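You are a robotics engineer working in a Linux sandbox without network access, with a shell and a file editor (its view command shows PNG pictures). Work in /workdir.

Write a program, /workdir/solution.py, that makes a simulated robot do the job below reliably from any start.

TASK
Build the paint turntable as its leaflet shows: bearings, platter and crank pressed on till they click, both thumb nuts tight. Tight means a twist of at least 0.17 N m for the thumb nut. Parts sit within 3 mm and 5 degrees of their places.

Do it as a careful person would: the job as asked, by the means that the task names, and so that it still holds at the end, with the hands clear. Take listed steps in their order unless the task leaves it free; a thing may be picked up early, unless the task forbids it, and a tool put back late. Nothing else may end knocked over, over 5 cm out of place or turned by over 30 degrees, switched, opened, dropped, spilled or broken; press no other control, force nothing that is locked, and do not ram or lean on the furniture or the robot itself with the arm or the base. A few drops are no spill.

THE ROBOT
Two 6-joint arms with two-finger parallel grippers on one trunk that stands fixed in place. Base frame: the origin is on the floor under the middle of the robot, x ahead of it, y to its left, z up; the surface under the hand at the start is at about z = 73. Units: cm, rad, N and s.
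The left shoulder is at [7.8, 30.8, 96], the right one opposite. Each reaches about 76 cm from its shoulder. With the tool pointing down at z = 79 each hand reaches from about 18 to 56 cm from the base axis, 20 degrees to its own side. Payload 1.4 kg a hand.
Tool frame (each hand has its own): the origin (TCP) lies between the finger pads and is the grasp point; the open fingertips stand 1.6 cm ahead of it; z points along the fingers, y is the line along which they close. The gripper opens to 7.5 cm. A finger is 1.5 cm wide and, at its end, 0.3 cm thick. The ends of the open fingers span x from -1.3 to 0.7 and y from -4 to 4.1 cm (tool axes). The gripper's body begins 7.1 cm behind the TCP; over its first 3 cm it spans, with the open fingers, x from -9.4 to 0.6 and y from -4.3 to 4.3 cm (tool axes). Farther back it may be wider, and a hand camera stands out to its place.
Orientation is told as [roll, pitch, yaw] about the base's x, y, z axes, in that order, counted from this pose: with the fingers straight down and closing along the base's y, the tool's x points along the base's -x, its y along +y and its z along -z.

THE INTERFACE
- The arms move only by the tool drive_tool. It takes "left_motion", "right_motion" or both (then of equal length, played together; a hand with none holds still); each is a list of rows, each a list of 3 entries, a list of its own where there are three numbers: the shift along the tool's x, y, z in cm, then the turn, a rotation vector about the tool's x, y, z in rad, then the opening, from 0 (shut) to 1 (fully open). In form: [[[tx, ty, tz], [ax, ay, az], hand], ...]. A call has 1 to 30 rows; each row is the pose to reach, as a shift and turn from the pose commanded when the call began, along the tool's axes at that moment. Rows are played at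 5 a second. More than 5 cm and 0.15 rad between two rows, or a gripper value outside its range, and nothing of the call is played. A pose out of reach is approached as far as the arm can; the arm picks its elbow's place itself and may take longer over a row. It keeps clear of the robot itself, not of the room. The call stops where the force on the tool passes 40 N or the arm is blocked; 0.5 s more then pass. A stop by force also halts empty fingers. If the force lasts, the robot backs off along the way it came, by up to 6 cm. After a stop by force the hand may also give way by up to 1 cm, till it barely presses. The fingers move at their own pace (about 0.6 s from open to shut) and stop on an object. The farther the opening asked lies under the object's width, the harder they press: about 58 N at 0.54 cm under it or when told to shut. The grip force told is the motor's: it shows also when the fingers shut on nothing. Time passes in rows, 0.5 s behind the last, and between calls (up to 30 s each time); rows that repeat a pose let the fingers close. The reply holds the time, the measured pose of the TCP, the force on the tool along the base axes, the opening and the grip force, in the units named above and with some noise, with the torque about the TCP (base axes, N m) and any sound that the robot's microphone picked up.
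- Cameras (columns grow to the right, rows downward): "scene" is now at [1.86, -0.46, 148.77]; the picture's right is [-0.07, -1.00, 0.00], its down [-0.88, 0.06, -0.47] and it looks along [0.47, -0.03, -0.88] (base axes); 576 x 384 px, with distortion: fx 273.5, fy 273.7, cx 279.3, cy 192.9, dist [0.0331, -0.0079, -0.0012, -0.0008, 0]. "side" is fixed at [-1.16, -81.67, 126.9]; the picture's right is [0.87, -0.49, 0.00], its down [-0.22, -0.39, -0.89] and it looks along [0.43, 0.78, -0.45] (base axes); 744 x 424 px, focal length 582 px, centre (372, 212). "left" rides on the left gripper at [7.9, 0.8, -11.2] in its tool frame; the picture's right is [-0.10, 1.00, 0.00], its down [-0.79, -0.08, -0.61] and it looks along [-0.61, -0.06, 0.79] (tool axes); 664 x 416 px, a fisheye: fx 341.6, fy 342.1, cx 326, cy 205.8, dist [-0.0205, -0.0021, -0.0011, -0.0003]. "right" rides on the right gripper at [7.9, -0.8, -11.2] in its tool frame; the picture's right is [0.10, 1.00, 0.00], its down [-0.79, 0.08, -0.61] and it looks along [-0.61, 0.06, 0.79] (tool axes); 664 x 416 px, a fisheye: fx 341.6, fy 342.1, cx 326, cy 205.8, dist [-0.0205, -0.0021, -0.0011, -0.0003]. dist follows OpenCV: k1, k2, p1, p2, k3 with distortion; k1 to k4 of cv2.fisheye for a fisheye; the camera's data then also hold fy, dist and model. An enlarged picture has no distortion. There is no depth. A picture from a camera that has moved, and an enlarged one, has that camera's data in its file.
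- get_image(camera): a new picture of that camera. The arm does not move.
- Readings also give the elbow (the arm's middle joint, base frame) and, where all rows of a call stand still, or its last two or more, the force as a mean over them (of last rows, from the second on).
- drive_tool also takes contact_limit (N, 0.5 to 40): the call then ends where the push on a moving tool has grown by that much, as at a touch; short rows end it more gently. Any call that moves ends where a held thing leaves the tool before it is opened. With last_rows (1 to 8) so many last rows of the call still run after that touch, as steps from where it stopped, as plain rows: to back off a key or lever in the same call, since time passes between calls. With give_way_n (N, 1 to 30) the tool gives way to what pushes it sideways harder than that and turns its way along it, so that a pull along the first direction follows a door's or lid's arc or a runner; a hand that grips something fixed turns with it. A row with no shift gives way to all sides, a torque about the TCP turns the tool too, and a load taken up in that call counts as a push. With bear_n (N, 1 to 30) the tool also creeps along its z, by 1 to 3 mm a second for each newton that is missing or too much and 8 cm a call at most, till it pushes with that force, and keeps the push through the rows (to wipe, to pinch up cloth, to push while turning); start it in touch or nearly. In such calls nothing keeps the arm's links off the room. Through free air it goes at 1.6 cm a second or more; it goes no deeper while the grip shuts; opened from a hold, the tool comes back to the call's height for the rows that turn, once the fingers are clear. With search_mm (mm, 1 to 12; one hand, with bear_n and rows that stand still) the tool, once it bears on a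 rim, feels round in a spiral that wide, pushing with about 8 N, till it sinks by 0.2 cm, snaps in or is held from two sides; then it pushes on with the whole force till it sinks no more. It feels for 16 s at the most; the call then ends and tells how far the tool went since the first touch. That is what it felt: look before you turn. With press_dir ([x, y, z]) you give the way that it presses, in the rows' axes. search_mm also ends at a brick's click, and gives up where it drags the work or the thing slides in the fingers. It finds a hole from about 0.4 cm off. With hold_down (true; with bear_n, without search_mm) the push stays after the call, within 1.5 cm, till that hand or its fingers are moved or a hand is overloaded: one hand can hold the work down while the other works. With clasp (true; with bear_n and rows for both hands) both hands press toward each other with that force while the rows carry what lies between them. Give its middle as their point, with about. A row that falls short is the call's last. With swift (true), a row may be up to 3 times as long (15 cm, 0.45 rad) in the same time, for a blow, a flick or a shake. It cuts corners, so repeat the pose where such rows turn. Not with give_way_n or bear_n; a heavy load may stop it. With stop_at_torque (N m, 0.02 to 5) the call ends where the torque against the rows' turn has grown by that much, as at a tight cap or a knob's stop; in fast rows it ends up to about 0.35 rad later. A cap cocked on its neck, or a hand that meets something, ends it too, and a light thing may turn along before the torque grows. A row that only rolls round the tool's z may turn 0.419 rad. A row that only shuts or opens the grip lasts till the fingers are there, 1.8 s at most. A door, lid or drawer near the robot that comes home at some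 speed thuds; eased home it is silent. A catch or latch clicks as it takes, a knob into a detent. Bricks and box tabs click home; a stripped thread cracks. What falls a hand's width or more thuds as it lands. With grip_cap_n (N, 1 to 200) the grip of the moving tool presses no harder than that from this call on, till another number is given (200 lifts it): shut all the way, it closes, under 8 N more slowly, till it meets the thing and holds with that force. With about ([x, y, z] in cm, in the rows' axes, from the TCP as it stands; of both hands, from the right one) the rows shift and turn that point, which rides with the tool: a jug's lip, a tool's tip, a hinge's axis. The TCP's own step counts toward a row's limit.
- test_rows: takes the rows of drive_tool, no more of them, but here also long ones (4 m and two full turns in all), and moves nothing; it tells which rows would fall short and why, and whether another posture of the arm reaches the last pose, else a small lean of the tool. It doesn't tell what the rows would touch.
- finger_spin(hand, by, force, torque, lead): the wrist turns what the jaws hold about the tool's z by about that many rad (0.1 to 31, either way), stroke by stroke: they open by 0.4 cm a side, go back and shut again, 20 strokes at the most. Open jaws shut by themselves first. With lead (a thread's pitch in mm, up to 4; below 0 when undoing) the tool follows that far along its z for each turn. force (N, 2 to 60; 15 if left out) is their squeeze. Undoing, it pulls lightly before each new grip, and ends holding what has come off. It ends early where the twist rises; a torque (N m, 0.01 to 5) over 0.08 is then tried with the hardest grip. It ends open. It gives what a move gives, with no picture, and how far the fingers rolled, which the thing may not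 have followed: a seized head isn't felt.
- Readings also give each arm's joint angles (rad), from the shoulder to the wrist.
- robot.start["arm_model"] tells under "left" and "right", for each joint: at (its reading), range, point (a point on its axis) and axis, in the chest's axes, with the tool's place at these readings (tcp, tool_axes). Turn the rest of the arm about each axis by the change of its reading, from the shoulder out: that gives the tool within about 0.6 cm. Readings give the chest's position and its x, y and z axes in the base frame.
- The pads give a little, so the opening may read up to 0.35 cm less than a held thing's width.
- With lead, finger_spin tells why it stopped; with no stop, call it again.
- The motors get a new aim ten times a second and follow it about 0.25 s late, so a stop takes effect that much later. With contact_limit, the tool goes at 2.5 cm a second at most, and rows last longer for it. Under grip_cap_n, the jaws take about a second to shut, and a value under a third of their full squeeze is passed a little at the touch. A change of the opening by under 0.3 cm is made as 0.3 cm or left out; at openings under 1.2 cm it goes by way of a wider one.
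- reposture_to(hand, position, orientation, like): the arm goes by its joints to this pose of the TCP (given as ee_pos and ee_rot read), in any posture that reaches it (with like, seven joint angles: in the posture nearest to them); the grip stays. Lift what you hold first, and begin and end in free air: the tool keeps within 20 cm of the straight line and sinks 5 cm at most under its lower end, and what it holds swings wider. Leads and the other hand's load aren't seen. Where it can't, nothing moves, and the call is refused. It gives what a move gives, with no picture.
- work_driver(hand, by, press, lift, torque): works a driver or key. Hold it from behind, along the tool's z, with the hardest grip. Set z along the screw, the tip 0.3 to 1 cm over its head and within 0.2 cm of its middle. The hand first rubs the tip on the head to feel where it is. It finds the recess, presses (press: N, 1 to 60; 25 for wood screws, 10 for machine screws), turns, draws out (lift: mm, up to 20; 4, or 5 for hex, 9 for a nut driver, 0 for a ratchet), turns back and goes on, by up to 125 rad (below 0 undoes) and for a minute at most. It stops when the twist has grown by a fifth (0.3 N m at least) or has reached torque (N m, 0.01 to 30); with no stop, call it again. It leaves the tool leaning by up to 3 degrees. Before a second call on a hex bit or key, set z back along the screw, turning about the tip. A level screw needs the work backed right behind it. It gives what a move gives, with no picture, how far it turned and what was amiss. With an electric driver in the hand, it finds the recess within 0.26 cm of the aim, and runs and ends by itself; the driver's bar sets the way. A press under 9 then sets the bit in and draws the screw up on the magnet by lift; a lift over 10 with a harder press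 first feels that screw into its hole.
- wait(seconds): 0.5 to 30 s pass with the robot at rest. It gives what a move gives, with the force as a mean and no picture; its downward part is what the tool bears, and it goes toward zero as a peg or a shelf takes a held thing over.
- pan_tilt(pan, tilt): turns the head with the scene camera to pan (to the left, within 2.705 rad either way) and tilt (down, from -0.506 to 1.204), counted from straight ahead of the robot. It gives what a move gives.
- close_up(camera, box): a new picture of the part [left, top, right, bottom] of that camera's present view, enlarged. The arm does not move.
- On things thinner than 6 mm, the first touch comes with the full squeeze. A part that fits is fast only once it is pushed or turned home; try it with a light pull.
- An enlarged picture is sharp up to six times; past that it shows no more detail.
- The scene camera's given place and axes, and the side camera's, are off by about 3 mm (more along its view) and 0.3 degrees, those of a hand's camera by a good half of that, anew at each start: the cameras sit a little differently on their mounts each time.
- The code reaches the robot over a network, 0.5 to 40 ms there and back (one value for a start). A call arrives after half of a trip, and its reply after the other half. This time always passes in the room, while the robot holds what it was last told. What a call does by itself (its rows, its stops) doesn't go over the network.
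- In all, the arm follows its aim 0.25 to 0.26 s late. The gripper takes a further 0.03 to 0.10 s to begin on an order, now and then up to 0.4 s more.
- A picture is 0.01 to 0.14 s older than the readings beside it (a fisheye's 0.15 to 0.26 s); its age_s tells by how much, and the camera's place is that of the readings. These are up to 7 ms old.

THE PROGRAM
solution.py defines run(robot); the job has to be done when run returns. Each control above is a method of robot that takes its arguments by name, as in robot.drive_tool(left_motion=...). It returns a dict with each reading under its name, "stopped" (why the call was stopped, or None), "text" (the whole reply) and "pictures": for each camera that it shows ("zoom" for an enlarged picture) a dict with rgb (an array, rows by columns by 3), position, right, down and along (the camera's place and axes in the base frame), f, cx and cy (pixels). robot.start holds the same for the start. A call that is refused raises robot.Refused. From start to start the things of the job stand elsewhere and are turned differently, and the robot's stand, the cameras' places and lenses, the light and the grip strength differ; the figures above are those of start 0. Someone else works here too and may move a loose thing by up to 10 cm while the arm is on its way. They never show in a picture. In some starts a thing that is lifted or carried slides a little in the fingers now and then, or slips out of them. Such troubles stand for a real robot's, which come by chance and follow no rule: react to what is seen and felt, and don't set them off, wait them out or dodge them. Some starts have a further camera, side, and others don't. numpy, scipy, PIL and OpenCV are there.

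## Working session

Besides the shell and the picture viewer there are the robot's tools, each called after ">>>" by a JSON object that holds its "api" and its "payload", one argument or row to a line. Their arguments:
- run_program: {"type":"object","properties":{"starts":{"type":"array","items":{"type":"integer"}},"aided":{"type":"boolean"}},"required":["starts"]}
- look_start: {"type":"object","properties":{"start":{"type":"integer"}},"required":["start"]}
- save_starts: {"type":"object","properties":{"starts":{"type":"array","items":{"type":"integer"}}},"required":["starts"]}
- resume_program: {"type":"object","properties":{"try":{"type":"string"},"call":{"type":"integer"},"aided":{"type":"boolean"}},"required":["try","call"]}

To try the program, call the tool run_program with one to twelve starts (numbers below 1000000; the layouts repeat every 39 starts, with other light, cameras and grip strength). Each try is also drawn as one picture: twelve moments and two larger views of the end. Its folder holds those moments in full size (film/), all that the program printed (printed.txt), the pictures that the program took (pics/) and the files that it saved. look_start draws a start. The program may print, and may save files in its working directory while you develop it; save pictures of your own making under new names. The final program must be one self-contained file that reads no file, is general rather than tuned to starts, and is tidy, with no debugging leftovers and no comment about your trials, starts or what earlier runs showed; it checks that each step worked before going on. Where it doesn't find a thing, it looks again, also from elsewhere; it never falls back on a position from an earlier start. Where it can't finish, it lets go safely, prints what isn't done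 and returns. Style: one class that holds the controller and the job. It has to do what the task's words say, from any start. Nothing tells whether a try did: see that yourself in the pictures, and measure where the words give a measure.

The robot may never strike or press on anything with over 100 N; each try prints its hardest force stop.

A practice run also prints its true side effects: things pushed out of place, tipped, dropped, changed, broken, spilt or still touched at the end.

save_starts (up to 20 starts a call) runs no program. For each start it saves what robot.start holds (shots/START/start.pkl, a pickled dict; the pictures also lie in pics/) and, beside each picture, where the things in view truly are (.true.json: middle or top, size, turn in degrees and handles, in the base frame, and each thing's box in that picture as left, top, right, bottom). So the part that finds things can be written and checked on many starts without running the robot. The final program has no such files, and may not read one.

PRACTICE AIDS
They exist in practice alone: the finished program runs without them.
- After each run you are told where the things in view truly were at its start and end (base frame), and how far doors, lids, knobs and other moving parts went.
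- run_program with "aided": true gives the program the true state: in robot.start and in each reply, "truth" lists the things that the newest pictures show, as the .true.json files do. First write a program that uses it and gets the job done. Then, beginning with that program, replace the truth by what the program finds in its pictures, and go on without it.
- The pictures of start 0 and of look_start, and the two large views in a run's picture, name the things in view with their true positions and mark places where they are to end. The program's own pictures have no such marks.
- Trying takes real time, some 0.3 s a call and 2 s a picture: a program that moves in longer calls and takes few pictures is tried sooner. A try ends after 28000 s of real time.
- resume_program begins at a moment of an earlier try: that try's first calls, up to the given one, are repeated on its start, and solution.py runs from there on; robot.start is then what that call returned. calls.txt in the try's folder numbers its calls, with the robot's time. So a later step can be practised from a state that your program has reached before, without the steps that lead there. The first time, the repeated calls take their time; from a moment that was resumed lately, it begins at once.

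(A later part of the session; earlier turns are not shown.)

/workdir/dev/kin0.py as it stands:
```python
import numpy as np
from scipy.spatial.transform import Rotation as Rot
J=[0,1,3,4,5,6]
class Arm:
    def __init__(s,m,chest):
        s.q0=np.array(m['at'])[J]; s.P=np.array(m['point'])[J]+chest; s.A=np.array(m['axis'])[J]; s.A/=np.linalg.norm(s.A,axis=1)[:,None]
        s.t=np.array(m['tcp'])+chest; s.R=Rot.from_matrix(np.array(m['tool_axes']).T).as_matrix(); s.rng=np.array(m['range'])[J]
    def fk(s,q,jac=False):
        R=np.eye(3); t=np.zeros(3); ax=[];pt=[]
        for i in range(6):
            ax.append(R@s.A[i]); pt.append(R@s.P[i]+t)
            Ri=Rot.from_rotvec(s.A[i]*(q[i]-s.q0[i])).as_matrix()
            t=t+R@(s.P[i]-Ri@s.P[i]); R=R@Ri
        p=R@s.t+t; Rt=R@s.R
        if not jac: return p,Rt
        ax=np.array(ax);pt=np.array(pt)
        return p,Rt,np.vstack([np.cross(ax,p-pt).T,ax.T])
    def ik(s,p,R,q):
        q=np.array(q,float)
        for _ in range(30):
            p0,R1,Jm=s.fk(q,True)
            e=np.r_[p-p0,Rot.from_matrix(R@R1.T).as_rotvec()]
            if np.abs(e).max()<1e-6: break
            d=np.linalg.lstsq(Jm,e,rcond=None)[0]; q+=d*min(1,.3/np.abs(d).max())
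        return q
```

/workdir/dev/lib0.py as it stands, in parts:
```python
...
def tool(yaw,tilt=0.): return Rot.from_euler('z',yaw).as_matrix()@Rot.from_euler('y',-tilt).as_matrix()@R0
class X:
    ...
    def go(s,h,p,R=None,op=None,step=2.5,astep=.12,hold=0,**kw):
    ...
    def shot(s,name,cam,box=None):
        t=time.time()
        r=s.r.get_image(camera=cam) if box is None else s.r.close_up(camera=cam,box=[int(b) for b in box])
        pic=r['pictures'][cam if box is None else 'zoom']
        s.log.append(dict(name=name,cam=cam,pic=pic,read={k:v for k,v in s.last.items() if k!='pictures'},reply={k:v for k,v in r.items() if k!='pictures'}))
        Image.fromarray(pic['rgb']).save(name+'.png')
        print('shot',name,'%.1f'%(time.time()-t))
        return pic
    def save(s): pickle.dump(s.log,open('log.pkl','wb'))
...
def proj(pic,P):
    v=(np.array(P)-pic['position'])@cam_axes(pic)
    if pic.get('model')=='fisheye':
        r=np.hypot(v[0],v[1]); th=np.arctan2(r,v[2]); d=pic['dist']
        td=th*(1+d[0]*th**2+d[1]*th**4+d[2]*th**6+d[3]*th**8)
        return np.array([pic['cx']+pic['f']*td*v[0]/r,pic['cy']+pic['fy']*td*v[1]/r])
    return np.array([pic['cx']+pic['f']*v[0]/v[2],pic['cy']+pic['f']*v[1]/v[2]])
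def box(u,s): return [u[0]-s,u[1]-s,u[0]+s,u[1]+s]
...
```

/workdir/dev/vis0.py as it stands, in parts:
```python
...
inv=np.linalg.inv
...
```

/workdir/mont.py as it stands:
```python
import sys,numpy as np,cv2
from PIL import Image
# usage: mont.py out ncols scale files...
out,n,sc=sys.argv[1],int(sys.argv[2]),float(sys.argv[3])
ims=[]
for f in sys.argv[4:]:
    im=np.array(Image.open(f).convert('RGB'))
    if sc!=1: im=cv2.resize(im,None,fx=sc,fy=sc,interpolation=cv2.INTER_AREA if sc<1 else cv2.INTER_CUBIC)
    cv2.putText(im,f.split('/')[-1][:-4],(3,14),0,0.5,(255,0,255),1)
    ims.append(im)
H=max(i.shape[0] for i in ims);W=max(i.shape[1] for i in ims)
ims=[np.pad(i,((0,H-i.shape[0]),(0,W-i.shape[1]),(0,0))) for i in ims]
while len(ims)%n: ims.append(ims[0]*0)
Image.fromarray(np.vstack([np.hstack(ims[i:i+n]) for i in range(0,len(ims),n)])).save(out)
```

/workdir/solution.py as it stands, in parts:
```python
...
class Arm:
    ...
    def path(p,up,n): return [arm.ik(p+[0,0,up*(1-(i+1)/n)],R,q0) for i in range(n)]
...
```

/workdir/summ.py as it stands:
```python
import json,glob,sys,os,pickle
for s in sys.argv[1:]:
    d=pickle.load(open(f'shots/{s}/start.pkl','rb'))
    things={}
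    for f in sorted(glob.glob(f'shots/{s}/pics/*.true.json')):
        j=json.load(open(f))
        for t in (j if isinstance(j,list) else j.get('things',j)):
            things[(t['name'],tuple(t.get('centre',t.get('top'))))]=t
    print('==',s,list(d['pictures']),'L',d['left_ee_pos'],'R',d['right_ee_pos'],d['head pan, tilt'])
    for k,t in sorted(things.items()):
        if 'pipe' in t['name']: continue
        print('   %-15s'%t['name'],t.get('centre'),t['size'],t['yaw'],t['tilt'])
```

View /workdir/pics/m.png

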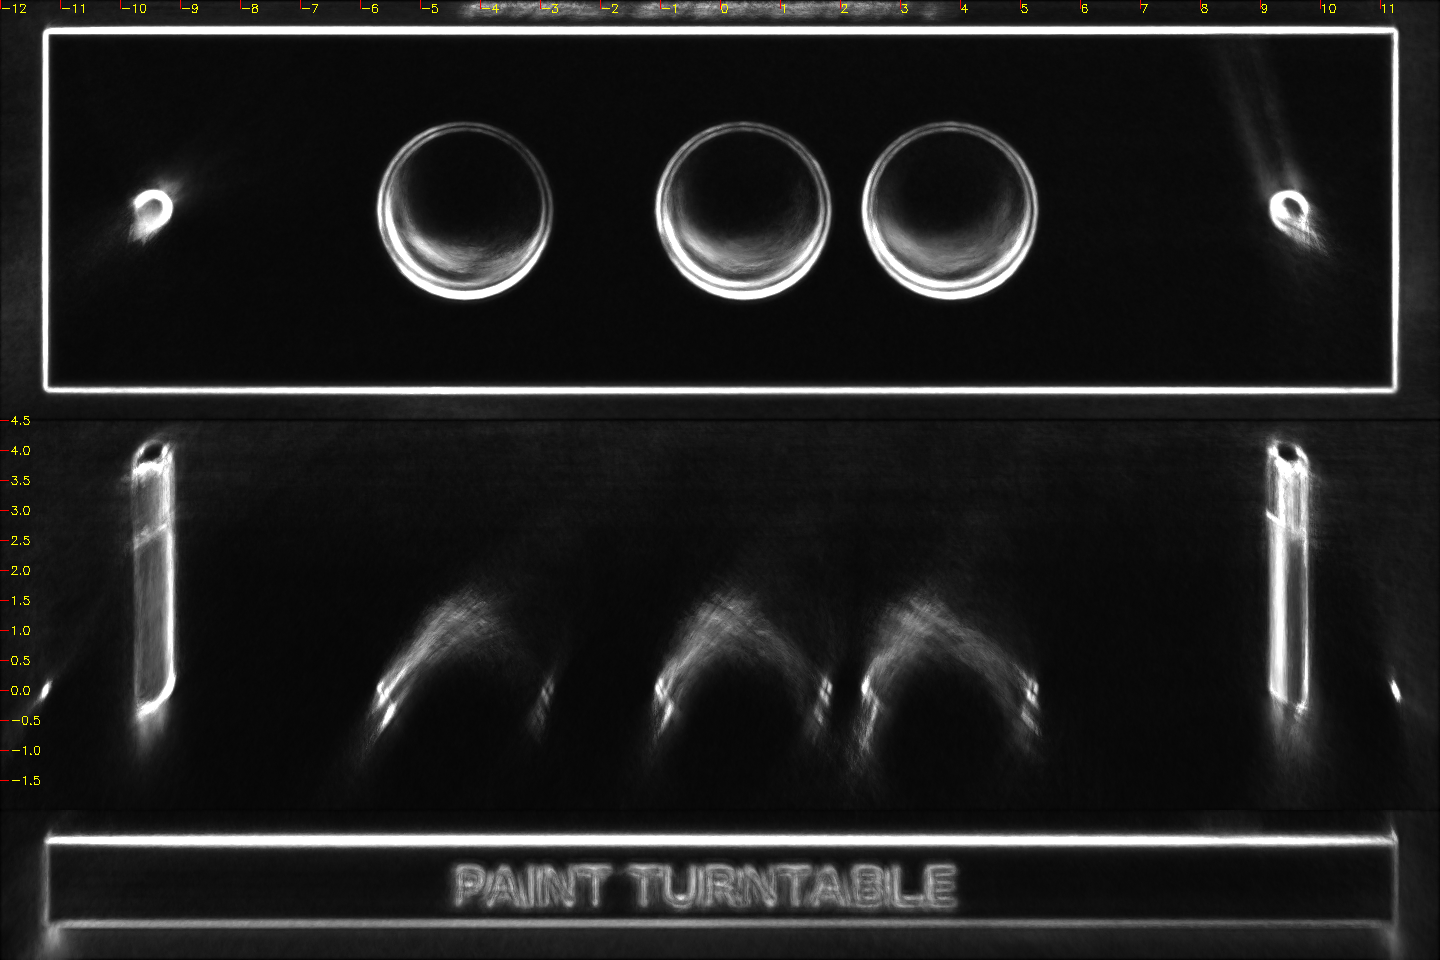

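```bash
cd /workdir
cat > dev/c4.py <<'EOF'
import sys; sys.path.insert(0,'dev')
import pickle
from vis0 import *; from lib0 import ori; from kin0 import Arm,J
np.set_printoptions(precision=2,suppress=True,linewidth=200)
E=[];F=[];JJ=[]
for run in sys.argv[1:]:
  st,TB,out=pickle.load(open(f'dev/{run}.pkl','rb'))
  for h in('right','left'):
    arm=Arm(st['arm_model'][h],np.array(st['chest position']))
    for l in [l for l in out if l['cam']==h]:
        p,R,Jm=arm.fk(l['q'],True); Jm[:3]/=100
        F.append(np.r_[l['read'][h+'_wrist_force'],l['read'][h+'_wrist_torque']]); E.append(l['qc']-l['q']);JJ.append(Jm)
E=np.array(E);F=np.array(F);JJ=np.array(JJ)
for name,G in dict(full=np.linalg.inv(JJ.transpose(0,2,1))[:,:3],pinvp=np.linalg.pinv(JJ[:,:3].transpose(0,2,1)),first3=np.concatenate([np.linalg.inv(JJ[:,:3,:3].transpose(0,2,1)),np.zeros((len(E),3,3))],2)).items():
    A=np.concatenate([-(G*E[:,None,:]),G],2).reshape(-1,12); k=np.linalg.lstsq(A,F[:,:3].ravel(),rcond=None)[0]
    print(name,k,(A@k-F[:,:3].ravel()).reshape(-1,3).std(0))
for name,G in dict(full=np.linalg.inv(JJ.transpose(0,2,1))[:,3:],pinvp=np.linalg.pinv(JJ[:,3:].transpose(0,2,1)),last3=np.concatenate([np.zeros((len(E),3,3)),np.linalg.inv(JJ[:,3:,3:].transpose(0,2,1))],2)).items():
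    A=np.concatenate([-(G*E[:,None,:]),G],2).reshape(-1,12); k=np.linalg.lstsq(A,F[:,3:].ravel(),rcond=None)[0]
    print(name,k,(A@k-F[:,3:].ravel()).reshape(-1,3).std(0)*100,F[:,3:].std(0)*100)
EOF
python3 dev/c4.py 006_start12 006_start31
cat > dev/e6.py <<'EOF'
def run(robot):
    x=X(robot); st=robot.start; h='right'; x.open={h:1,'left':1}
    side=st['pictures']['side']; x.log.append(dict(start=st))
    P=np.array([33,-22,100.]); d=P-side['position']; az=np.arctan2(d[1],d[0])
    print(side['position'],az)
    el=np.arctan2(-d[2],np.hypot(d[0],d[1]))
    # other hand's camera as observer as well
    for name,yaw,op in(('a',az-np.pi/2,1),('b',az,1),('c',az,0),('d',az-np.pi/2,0)):
        R=Rot.from_rotvec(el*np.array([-np.sin(az),np.cos(az),0])).as_matrix()@tool(yaw)
        x.go(h,P,R,op,hold=3)
        x.shot(name+'_big','side',box(proj(side,P+R@[0,0,-10]),125))
        x.shot(name+'_tip','side',box(proj(side,P+R@[0,0,-3]),45))
        x.shot(name+'_own',h,[236,100,416,280]) if op==0 else x.shot(name+'_own',h)
    x.go(h,P,tool(0),1,hold=3)
    # press on the table with shut fingers
    x.go(h,[33,-24,78],tool(.2),0,hold=3)
    r=x.go(h,[33,-24,72],contact_limit=4,step=.5); print(r['text'])
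    r=robot.drive_tool(right_motion=[[[0,0,0],[0,0,0],0]]*5); print([ (k,v) for k,v in r.items() if k.startswith('right')])
    for f in(10,20,30):
        r=robot.drive_tool(right_motion=[[[0,0,0],[0,0,0],0]]*15,bear_n=f); print(r['text'].split('\n')[-12:])
    r=robot.drive_tool(right_motion=[[[0,0,0],[0,0,0],0]]*5); print([ (k,v) for k,v in r.items() if k.startswith('right')])
    x.save()
EOF
cat dev/lib0.py dev/kin0.py dev/e6.py > solution.py
```

```text
full [34.72 58.92 -2.19 14.3   0.26  6.37  0.68 -0.26 -0.19 -0.25 -0.15 -0.63] [2.62 1.94 1.59]
pinvp [ 45.91  14.41 230.7   11.39  -3.01   4.75  -0.14   0.7   -0.35   1.15   0.52   4.56] [2.6  2.27 1.3 ]
first3 [36.77 -3.21 88.26 -0.    0.    0.    0.08  0.4   0.44  0.    0.    0.  ] [3.14 2.72 2.17]
full [ 0.11  1.59 -1.45  2.6   3.92  4.83 -0.02 -0.05 -0.02  0.    0.    0.  ] [3.23 3.45 2.72] [5.47 6.88 7.18]
pinvp [-0.84  2.43  4.67 15.55  6.04  9.61 -0.01 -0.   -0.   -0.    0.   -0.01] [3.04 3.13 2.64] [5.47 6.88 7.18]
last3 [ 0.   -0.   -0.    4.46  5.2   4.88  0.    0.    0.    0.    0.    0.  ] [2.92 3.17 2.59] [5.47 6.88 7.18]
```

>>> {"api": "run_program", "payload": {
  "starts": [0]
}}

```text
start 0: the program crashed; ended at 1 s after 2 calls; force stops 0; side effects: none; picture: runs/010_start0/film.png
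truly, at the start (base frame, cm): turntable base middle [36.1, -17.4, 75.8], turned -84.0 degrees; blue gear middle [52.0, -14.0, 76.0], turned -90.0 degrees; yellow gear middle [56.5, -7.1, 74.6], turned -90.0 degrees; green gear middle [34.0, 0.7, 75.6], turned -62.0 degrees; spacer sleeve middle [48.1, 0.5, 74.0], turned 150.0 degrees; spacer sleeve middle [22.4, -0.8, 74.0], turned -1.0 degrees; clear cover middle [27.0, -14.3, 74.6], turned -90.0 degrees; ball bearing middle [43.8, -16.2, 73.4], turned 126.0 degrees; ball bearing middle [55.0, 1.2, 73.4], turned -111.0 degrees; ball bearing middle [34.6, 0.5, 73.4], turned -21.0 degrees; thumb nut middle [44.1, -36.2, 73.7], turned -132.0 degrees; thumb nut middle [54.0, -27.1, 73.7], turned 63.0 degrees; white platter middle [44.6, 8.0, 74.0], turned -165.0 degrees; red crank middle [40.9, 0.3, 73.9], turned 71.0 degrees; blue pipe middle [31.5, -43.5, 78.1], turned 90.0 degrees; white pipe middle [36.5, -43.5, 78.1], turned 90.0 degrees
truly, at the end (base frame, cm): turntable base middle [36.1, -17.4, 75.8], turned -84.0 degrees; blue gear middle [52.0, -14.0, 76.0], turned -90.0 degrees; yellow gear middle [56.5, -7.1, 74.6], turned -90.0 degrees; green gear middle [34.0, 0.7, 75.6], turned -62.0 degrees; spacer sleeve middle [48.1, 0.5, 74.0], turned 150.0 degrees; spacer sleeve middle [22.4, -0.8, 74.0], turned -1.0 degrees; clear cover middle [27.0, -14.3, 74.6], turned -90.0 degrees; ball bearing middle [43.8, -16.2, 73.4], turned 126.0 degrees; ball bearing middle [55.0, 1.2, 73.4], turned -111.0 degrees; ball bearing middle [34.6, 0.5, 73.4], turned -21.0 degrees; thumb nut middle [44.1, -36.2, 73.7], turned -132.0 degrees; thumb nut middle [54.0, -27.1, 73.7], turned 63.0 degrees; white platter middle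 [44.6, 8.0, 74.0], turned -165.0 degrees; red crank middle [40.9, 0.3, 73.9], turned 71.0 degrees; blue pipe middle [31.5, -43.5, 78.1], turned 90.0 degrees; white pipe middle [36.5, -43.5, 78.1], turned 90.0 degrees
[ -1.16 -81.67 126.9 ] 1.0508564617003335
go right [ 33. -22. 100.] err [-0.96 -1.17 -0.37] [10.3  -2.78 13.11] F [-5.3, -3.4, -3.3] None t 1.4 [] 0.8
Traceback (most recent call last):
  File "solution.py", line 82, in run
    x.shot(name+'_big','side',box(proj(side,P+R@[0,0,-10]),125))
    ~~~~~~^^^^^^^^^^^^^^^^^^^^^^^^^^^^^^^^^^^^^^^^^^^^^^^^^^^^^^
  File "solution.py", line 29, in shot
    r=s.r.get_image(camera=cam) if box is None else s.r.close_up(camera=cam,box=[int(b) for b in box])
                                                    ~~~~~~~~~~~~^^^^^^^^^^^^^^^^^^^^^^^^^^^^^^^^^^^^^^
Refused: -47 is not a number from 0 to 424
```

```bash
cd /workdir && R=$(ls -d runs/*_start0 | tail -1); grep -v '^left\|^shot\|^chest\|^head' $R/printed.txt; python3 mont.py pics/m.png 2 1 $R/a_big.png $R/b_big.png $R/a_tip.png $R/b_tip.png $R/c_tip.png $R/c_big.png
```

```text
[ -1.16 -81.67 126.9 ] 1.0508564617003335
go right [ 33. -22. 100.] err [-0.96 -1.17 -0.37] [10.3  -2.78 13.11] F [-5.3, -3.4, -3.3] None t 1.4 [] 0.8
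Traceback (most recent call last):
  File "solution.py", line 82, in run
    x.shot(name+'_big','side',box(proj(side,P+R@[0,0,-10]),125))
    ~~~~~~^^^^^^^^^^^^^^^^^^^^^^^^^^^^^^^^^^^^^^^^^^^^^^^^^^^^^^
  File "solution.py", line 29, in shot
    r=s.r.get_image(camera=cam) if box is None else s.r.close_up(camera=cam,box=[int(b) for b in box])
                                                    ~~~~~~~~~~~~^^^^^^^^^^^^^^^^^^^^^^^^^^^^^^^^^^^^^^
Refused: -47 is not a number from 0 to 424Traceback (most recent call last):
  File "/workdir/mont.py", line 7, in <module>
    im=np.array(Image.open(f).convert('RGB'))
                ~~~~~~~~~~^^^
    fp = builtins.open(filename, "rb")
FileNotFoundError: [Errno 2] No such file or directory: 'runs/010_start0/a_big.png'
```

View /workdir/pics/m.png

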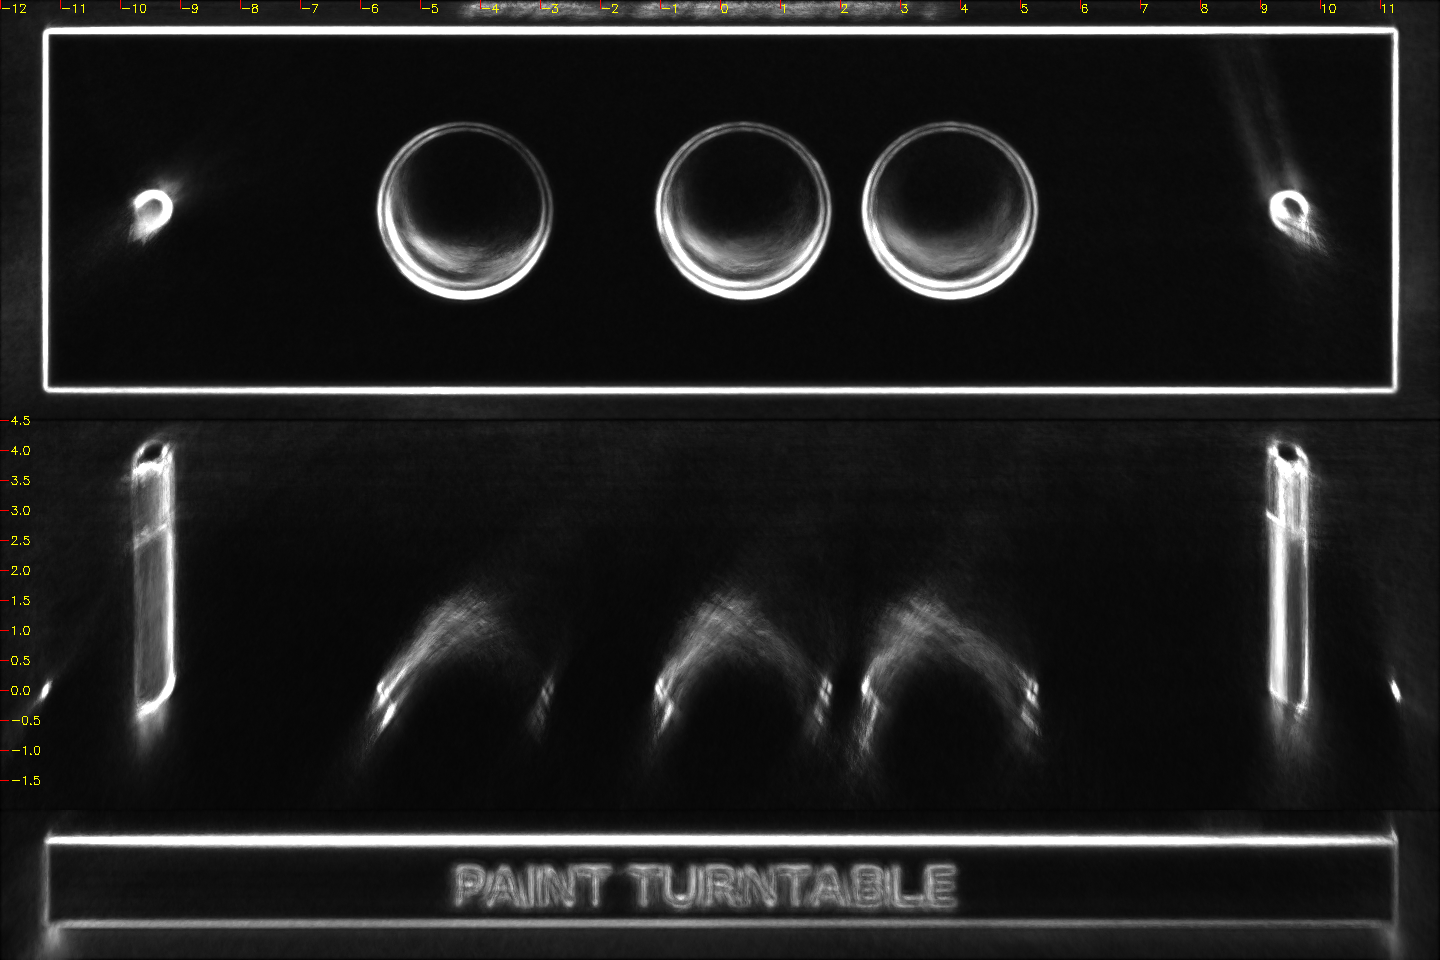

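```bash
cd /workdir; ls; ls dev runs; cat dev/lib0.py dev/kin0.py
```

```text
dev
mont.py
pics
runs
sheet.py
shots
solution.py
start0
summ.py
summ2.py
dev:
006_start12.pkl
006_start31.pkl
c1.py
c2.py
c3.py
c4.py
c5.py
c6.py
c7.py
e1.py
e2.py
e3.py
e4.py
e5.py
e6.py
kin0.py
lib0.py
vis0.py

runs:
001_start0
004_start0
005_start12
006_start12
006_start28
006_start31
007_start12
007_start31
008_start12
009_start12
009_start24
010_start0
import numpy as np, pickle, time
from PIL import Image
from scipy.spatial.transform import Rotation as Rot
R0=np.diag([-1.,1,-1])
def ori(rpy): return Rot.from_euler('xyz',rpy).as_matrix()@R0
def tool(yaw,tilt=0.): return Rot.from_euler('z',yaw).as_matrix()@Rot.from_euler('y',-tilt).as_matrix()@R0
class X:
    def __init__(s,robot):
        s.r=robot; s.last=robot.start; s.log=[]
        s.cmd={h:s.pose(h) for h in('left','right')}
        s.open={h:s.last[h+'_grip_width']/7.5 for h in('left','right')}
    def pose(s,h): return np.array(s.last[h+'_ee_pos']),ori(s.last[h+'_ee_rot'])
    def go(s,h,p,R=None,op=None,step=2.5,astep=.12,hold=0,**kw):
        p0,Rc=s.cmd[h]
        if R is None: R=Rc
        if op is None: op=s.open[h]
        d=Rc.T@(np.array(p)-p0); w=Rot.from_matrix(Rc.T@R).as_rotvec()
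        n=int(max(1,np.ceil(np.linalg.norm(d)/step),np.ceil(np.linalg.norm(w)/astep)))
        rows=[[(d*k/n).tolist(),(w*k/n).tolist(),op] for k in range(1,n+1)]
        rows+= [rows[-1]]*hold
        t=time.time()
        s.last=s.r.drive_tool(**{h+'_motion':rows},**kw)
        s.cmd[h]=(np.array(p,float),R); s.open[h]=op
        pm,Rm=s.pose(h)
        print('go',h,np.round(p,2),'err',np.round(pm-p,2),np.round(np.degrees(Rot.from_matrix(Rm@R.T).as_rotvec()),2),'F',s.last[h+'_wrist_force'],s.last['stopped'],'t',s.last['clock'],list(s.last['pictures']),'%.1f'%(time.time()-t))
        return s.last
    def shot(s,name,cam,box=None):
        t=time.time()
        r=s.r.get_image(camera=cam) if box is None else s.r.close_up(camera=cam,box=[int(b) for b in box])
        pic=r['pictures'][cam if box is None else 'zoom']
        s.log.append(dict(name=name,cam=cam,pic=pic,read={k:v for k,v in s.last.items() if k!='pictures'},reply={k:v for k,v in r.items() if k!='pictures'}))
        Image.fromarray(pic['rgb']).save(name+'.png')
        print('shot',name,'%.1f'%(time.time()-t))
        return pic
    def save(s): pickle.dump(s.log,open('log.pkl','wb'))
def cam_axes(pic): return np.array([pic['right'],pic['down'],pic['along']]).T
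CAM={'left':(np.array([7.9,.8,-11.2]),np.array([[-.1,1,0],[-.79,-.08,-.61],[-.61,-.06,.79]]).T),'right':(np.array([7.9,-.8,-11.2]),np.array([[.1,1,0],[-.79,.08,-.61],[-.61,.06,.79]]).T)}
def proj(pic,P):
    v=(np.array(P)-pic['position'])@cam_axes(pic)
    if pic.get('model')=='fisheye':
        r=np.hypot(v[0],v[1]); th=np.arctan2(r,v[2]); d=pic['dist']
        td=th*(1+d[0]*th**2+d[1]*th**4+d[2]*th**6+d[3]*th**8)
        return np.array([pic['cx']+pic['f']*td*v[0]/r,pic['cy']+pic['fy']*td*v[1]/r])
    return np.array([pic['cx']+pic['f']*v[0]/v[2],pic['cy']+pic['f']*v[1]/v[2]])
def box(u,s): return [u[0]-s,u[1]-s,u[0]+s,u[1]+s]
def T(r,name): return [t for t in r['truth'] if t['name']==name]
import numpy as np
from scipy.spatial.transform import Rotation as Rot
J=[0,1,3,4,5,6]
class Arm:
    def __init__(s,m,chest):
        s.q0=np.array(m['at'])[J]; s.P=np.array(m['point'])[J]+chest; s.A=np.array(m['axis'])[J]; s.A/=np.linalg.norm(s.A,axis=1)[:,None]
        s.t=np.array(m['tcp'])+chest; s.R=Rot.from_matrix(np.array(m['tool_axes']).T).as_matrix(); s.rng=np.array(m['range'])[J]
    def fk(s,q,jac=False):
        R=np.eye(3); t=np.zeros(3); ax=[];pt=[]
        for i in range(6):
            ax.append(R@s.A[i]); pt.append(R@s.P[i]+t)
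            Ri=Rot.from_rotvec(s.A[i]*(q[i]-s.q0[i])).as_matrix()
            t=t+R@(s.P[i]-Ri@s.P[i]); R=R@Ri
        p=R@s.t+t; Rt=R@s.R
        if not jac: return p,Rt
        ax=np.array(ax);pt=np.array(pt)
        return p,Rt,np.vstack([np.cross(ax,p-pt).T,ax.T])
    def ik(s,p,R,q):
        q=np.array(q,float)
        for _ in range(30):
            p0,R1,Jm=s.fk(q,True)
            e=np.r_[p-p0,Rot.from_matrix(R@R1.T).as_rotvec()]
            if np.abs(e).max()<1e-6: break
            d=np.linalg.lstsq(Jm,e,rcond=None)[0]; q+=d*min(1,.3/np.abs(d).max())
        return q
```

```bash
cd /workdir; cat dev/e6.py; cat dev/vis0.py; cat summ2.py
```

```text
def run(robot):
    x=X(robot); st=robot.start; h='right'; x.open={h:1,'left':1}
    side=st['pictures']['side']; x.log.append(dict(start=st))
    P=np.array([33,-22,100.]); d=P-side['position']; az=np.arctan2(d[1],d[0])
    print(side['position'],az)
    el=np.arctan2(-d[2],np.hypot(d[0],d[1]))
    # other hand's camera as observer as well
    for name,yaw,op in(('a',az-np.pi/2,1),('b',az,1),('c',az,0),('d',az-np.pi/2,0)):
        R=Rot.from_rotvec(el*np.array([-np.sin(az),np.cos(az),0])).as_matrix()@tool(yaw)
        x.go(h,P,R,op,hold=3)
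        x.shot(name+'_big','side',box(proj(side,P+R@[0,0,-10]),125))
        x.shot(name+'_tip','side',box(proj(side,P+R@[0,0,-3]),45))
        x.shot(name+'_own',h,[236,100,416,280]) if op==0 else x.shot(name+'_own',h)
    x.go(h,P,tool(0),1,hold=3)
    # press on the table with shut fingers
    x.go(h,[33,-24,78],tool(.2),0,hold=3)
    r=x.go(h,[33,-24,72],contact_limit=4,step=.5); print(r['text'])
    r=robot.drive_tool(right_motion=[[[0,0,0],[0,0,0],0]]*5); print([ (k,v) for k,v in r.items() if k.startswith('right')])
    for f in(10,20,30):
        r=robot.drive_tool(right_motion=[[[0,0,0],[0,0,0],0]]*15,bear_n=f); print(r['text'].split('\n')[-12:])
    r=robot.drive_tool(right_motion=[[[0,0,0],[0,0,0],0]]*5); print([ (k,v) for k,v in r.items() if k.startswith('right')])
    x.save()
import numpy as np, cv2
from scipy.spatial.transform import Rotation as Rot
def pose(R=None,p=(0,0,0)):
    T=np.eye(4); T[:3,3]=p
    if R is not None: T[:3,:3]=R
    return T
def rv(w): return cv2.Rodrigues(np.asarray(w,float))[0]
def vr(R): return Rot.from_matrix(R).as_rotvec()
inv=np.linalg.inv
def ap(T,P): return P@T[:3,:3].T+T[:3,3]
def campose(pic):
    return pose(Rot.from_matrix(np.array([pic['right'],pic['down'],pic['along']]).T).as_matrix(),pic['position'])
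def px(pic,v):
    v=np.atleast_2d(v)
    if pic.get('model')=='fisheye':
        r=np.hypot(v[:,0],v[:,1])+1e-9; th=np.arctan2(r,v[:,2]); d=pic['dist']
        td=th*(1+d[0]*th**2+d[1]*th**4+d[2]*th**6+d[3]*th**8)
        return np.c_[pic['cx']+pic['f']*td*v[:,0]/r,pic['cy']+pic['fy']*td*v[:,1]/r]
    return np.c_[pic['cx']+pic['f']*v[:,0]/v[:,2],pic['cy']+pic['f']*v[:,1]/v[:,2]]
def line(a,b,n):
    a=np.array(a,float);b=np.array(b,float);t=(np.arange(n)+.5)/n
    return np.c_[a+np.outer(t,b-a),np.tile((b-a)/np.linalg.norm(b-a),(n,1))]
def ring(c,r,n):
    a=(np.arange(n)+.5)*2*np.pi/n
    return np.c_[np.c_[r*np.cos(a),r*np.sin(a),0*a]+c,-np.sin(a),np.cos(a),0*a]
def normals(pic,T,M):
    u=px(pic,ap(T,M[:,:3])); t=px(pic,ap(T,M[:,:3]+.01*M[:,3:6]))-u
    t/=np.linalg.norm(t,axis=1)[:,None]+1e-12
    return u,np.c_[t[:,1],-t[:,0]]
def samp(img,u):
    return cv2.remap(img,u[...,0].astype(np.float32),u[...,1].astype(np.float32),cv2.INTER_LINEAR,borderMode=cv2.BORDER_REPLICATE)
def search(img,u,n,R):
    s=np.arange(-R-1,R+1.01,.5)
    P=samp(img,u[:,None]+s[None,:,None]*n[:,None])
    g=np.linalg.norm(P[:,4:]-P[:,:-4],axis=2); s=s[2:-2]
    k=np.clip(np.argmax(g*np.exp(-.5*(s/R)**2),1),1,len(s)-2); i=np.arange(len(u))
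    a,b,c=g[i,k-1],g[i,k],g[i,k+1]
    return s[k]+.5*np.clip(.5*(a-c)/np.minimum(a-2*b+c,-1e-6),-1,1),b
def refine(pic,img,T,model,Rs=(16,10,6,4,3,2,2)):
    H,W=img.shape[:2]
    for R in Rs:
        M=model(T); u,n=normals(pic,T,M)
        ok=(u[:,0]>3)&(u[:,0]<W-4)&(u[:,1]>3)&(u[:,1]<H-4); M,u,n=M[ok],u[ok],n[ok]
        d,g=search(img,u,n,R); tgt=(u*n).sum(1)+d
        for it in range(4):
            r=tgt-(px(pic,ap(T,M[:,:3]))*n).sum(1)
            Jm=np.array([((px(pic,ap(T@pose(rv(e[3:]),e[:3]),M[:,:3]))*n).sum(1)-(tgt-r))/1e-4 for e in np.eye(6)*1e-4]).T
            w=np.minimum(g/20,1)/(1+(r/(.2*R))**2)
            dx=np.linalg.solve(Jm.T@(Jm*w[:,None])+np.diag([1,1,1,100,100,100]),Jm.T@(w*r))
            T=T@pose(rv(dx[3:]),dx[:3])
    return T,r,g,M
def coarse(pic,img,T,model,S=90):
    g=cv2.GaussianBlur(img,(0,0),3); gx=cv2.Sobel(g,-1,1,0)/8; gy=cv2.Sobel(g,-1,0,1)/8
    best=None
    for yaw in np.radians([-6,-3,0,3,6]):
      for sc in (.95,1,1.05):
        T1=T@pose(rv([0,0,yaw])); T1[:3,3]*=sc
        u,n=normals(pic,T1,model(T1)[::2])
        d=np.mgrid[-S:S+1:4,-S:S+1:4].reshape(2,-1).T
        U=u[None]+d[:,None]
        s=np.minimum(np.linalg.norm(samp(gx,U)*n[None,:,0,None]+samp(gy,U)*n[None,:,1,None],axis=2),5).mean(1)
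        k=s.argmax()
        if best is None or s[k]>best[0]: best=(s[k],T1,d[k])
    s,T1,d=best
    a=T1[:3,3]/T1[2,3]; b=a+np.r_[d/pic['f'],0]
    w=np.cross(a,b)/np.linalg.norm(a)/np.linalg.norm(b)
    return pose(rv(w))@T1
def draw(pic,T,M,im=None,col=(255,0,255),sc=1):
    if im is None: im=cv2.resize(pic['rgb'],None,fx=sc,fy=sc,interpolation=cv2.INTER_CUBIC)
    for u in px(pic,ap(T,M[:,:3])):
        if np.abs(u).max()<5000: cv2.circle(im,tuple(np.round(((u+.5)*sc-.5)*16).astype(int)),12,col,-1,cv2.LINE_AA,4)
    return im
import json,glob,sys,os,pickle
import numpy as np
def things_of(s):
    things={}
    for f in sorted(glob.glob(f'shots/{s}/pics/*.true.json')):
        j=json.load(open(f))
        for t in j['things']:
            things[(t['name'],tuple(t.get('centre',t.get('top'))))]=t
    return [t for k,t in sorted(things.items())]
if __name__=='__main__':
  for s in range(40):
    d=pickle.load(open(f'shots/{s}/start.pkl','rb'))
    T=things_of(s)
    def g(n): return [t for t in T if t['name']==n]
    o=f"{s:2d} side={'side' in d['pictures']:d} "
    for n,a in [('turntable base','B'),('clear cover','C'),('blue gear','b'),('yellow gear','y'),('green gear','g'),('red crank','k'),('white platter','p')]:
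        for t in g(n):
            c=t['centre']
            o+=f"{a}({c[0]:.0f},{c[1]:.0f},{c[2]:.1f}"+(f",y{t['yaw']:.0f}" if a in 'BC' else '')+(f",t{t['tilt']}" if t['tilt'] else '')+") "
    odd=[(t['name'],t['centre'],t['tilt']) for t in T if t['name'] in('ball bearing','thumb nut','spacer sleeve') and (t['tilt'] or t['foot_top_z'][0]!=73.0)]
    print(o,len(g('ball bearing')),len(g('thumb nut')),len(g('spacer sleeve')),odd)
  al=np.array([t['centre'] for s in range(40) for t in things_of(s) if t['name'] in ('ball bearing','thumb nut','spacer sleeve','blue gear','yellow gear','green gear','red crank','white platter')])
  print(al.min(0),al.max(0))
  print(set(t['name'] for s in range(40) for t in things_of(s)))
```

View /workdir/start0/pics/000_scene.png

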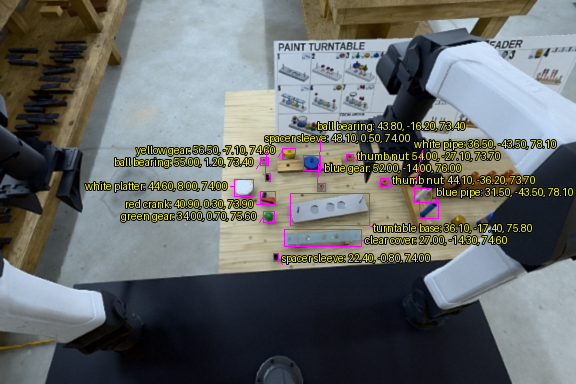

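```bash
cd /workdir; ls runs/005_start12 runs/004_start0 runs/010_start0; python summ.py 12; cat mont.py
```

```text
runs/004_start0:
base.png
base_z2.png
base_z4.png
brg.png
brg2.png
brg2z.png
brg3z.png
calls.txt
film
film.png
log.pkl
pics
printed.txt
solution.py

runs/005_start12:
blue_gear_0.png
blue_gear_0z.png
blue_gear_1.png
blue_gear_1z.png
calls.txt
clear_cover_0.png
clear_cover_0z.png
clear_cover_1.png
clear_cover_1z.png
film
film.png
green_gear_0.png
green_gear_0z.png
green_gear_1.png
green_gear_1z.png
log.pkl
pics
printed.txt
red_crank_0.png
red_crank_0z.png
red_crank_1.png
red_crank_1z.png
side_ball_bearing.png
side_blue_gear.png
side_clear_cover.png
side_green_gear.png
side_red_crank.png
side_spacer_sleeve.png
side_thumb_nut.png
side_turntable_base.png
side_white_platter.png
side_yellow_gear.png
solution.py
spacer_sleeve_0.png
spacer_sleeve_0z.png
spacer_sleeve_1.png
spacer_sleeve_1z.png
thumb_nut_0.png
thumb_nut_0z.png
thumb_nut_1.png
thumb_nut_1z.png
turntable_base_0.png
turntable_base_0z.png
turntable_base_1.png
turntable_base_1z.png
white_platter_0.png
white_platter_0z.png
white_platter_1.png
white_platter_1z.png
yellow_gear_0.png
yellow_gear_0z.png
yellow_gear_1.png
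yellow_gear_1z.png

runs/010_start0:
calls.txt
film
film.png
pics
printed.txt
solution.py
== 12 ['scene', 'right', 'left', 'side'] L [36.97, 45.55, 94.89] R [33.23, -21.22, 94.84] [-0.36, 1.169]
   ball bearing    [21.2, -2.5, 73.4] [2.6, 2.6, 0.8] -124.0 0
   ball bearing    [21.7, 7.3, 73.4] [2.6, 2.6, 0.8] -113.0 0
   ball bearing    [33.9, 11.6, 73.4] [2.6, 2.6, 0.8] 151.0 0
   blue gear       [52.0, -9.0, 76.0] [5.6, 5.5, 4.7] -90.0 0
   clear cover     [26.9, -8.5, 74.6] [21.3, 3.2, 0.8] -89.0 0
   green gear      [37.5, -27.9, 75.3] [3.2, 3.1, 4.7] 158.0 0
   red crank       [46.1, 2.3, 73.9] [4.5, 2.0, 3.0] -174.0 90
   spacer sleeve   [51.9, 18.3, 74.0] [1.6, 1.6, 2.0] 34.0 0
   spacer sleeve   [59.4, 4.9, 74.0] [1.6, 1.6, 2.0] -28.0 0
   thumb nut       [28.0, 10.8, 73.7] [2.4, 2.4, 1.4] 15.0 0
   thumb nut       [43.5, -17.4, 73.7] [2.4, 2.4, 1.4] 87.0 0
   turntable base  [36.6, -10.3, 75.8] [22.5, 6.0, 5.5] -84.0 0
   white platter   [46.8, 10.8, 74.0] [5.6, 5.6, 2.1] 134.0 0
   yellow gear     [47.4, -27.5, 74.7] [4.4, 4.4, 3.3] -9.0 0
import sys,numpy as np,cv2
from PIL import Image
# usage: mont.py out ncols scale files...
out,n,sc=sys.argv[1],int(sys.argv[2]),float(sys.argv[3])
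ims=[]
for f in sys.argv[4:]:
    im=np.array(Image.open(f).convert('RGB'))
    if sc!=1: im=cv2.resize(im,None,fx=sc,fy=sc,interpolation=cv2.INTER_AREA if sc<1 else cv2.INTER_CUBIC)
    cv2.putText(im,f.split('/')[-1][:-4],(3,14),0,0.5,(255,0,255),1)
    ims.append(im)
H=max(i.shape[0] for i in ims);W=max(i.shape[1] for i in ims)
ims=[np.pad(i,((0,H-i.shape[0]),(0,W-i.shape[1]),(0,0))) for i in ims]
while len(ims)%n: ims.append(ims[0]*0)
Image.fromarray(np.vstack([np.hstack(ims[i:i+n]) for i in range(0,len(ims),n)])).save(out)
```

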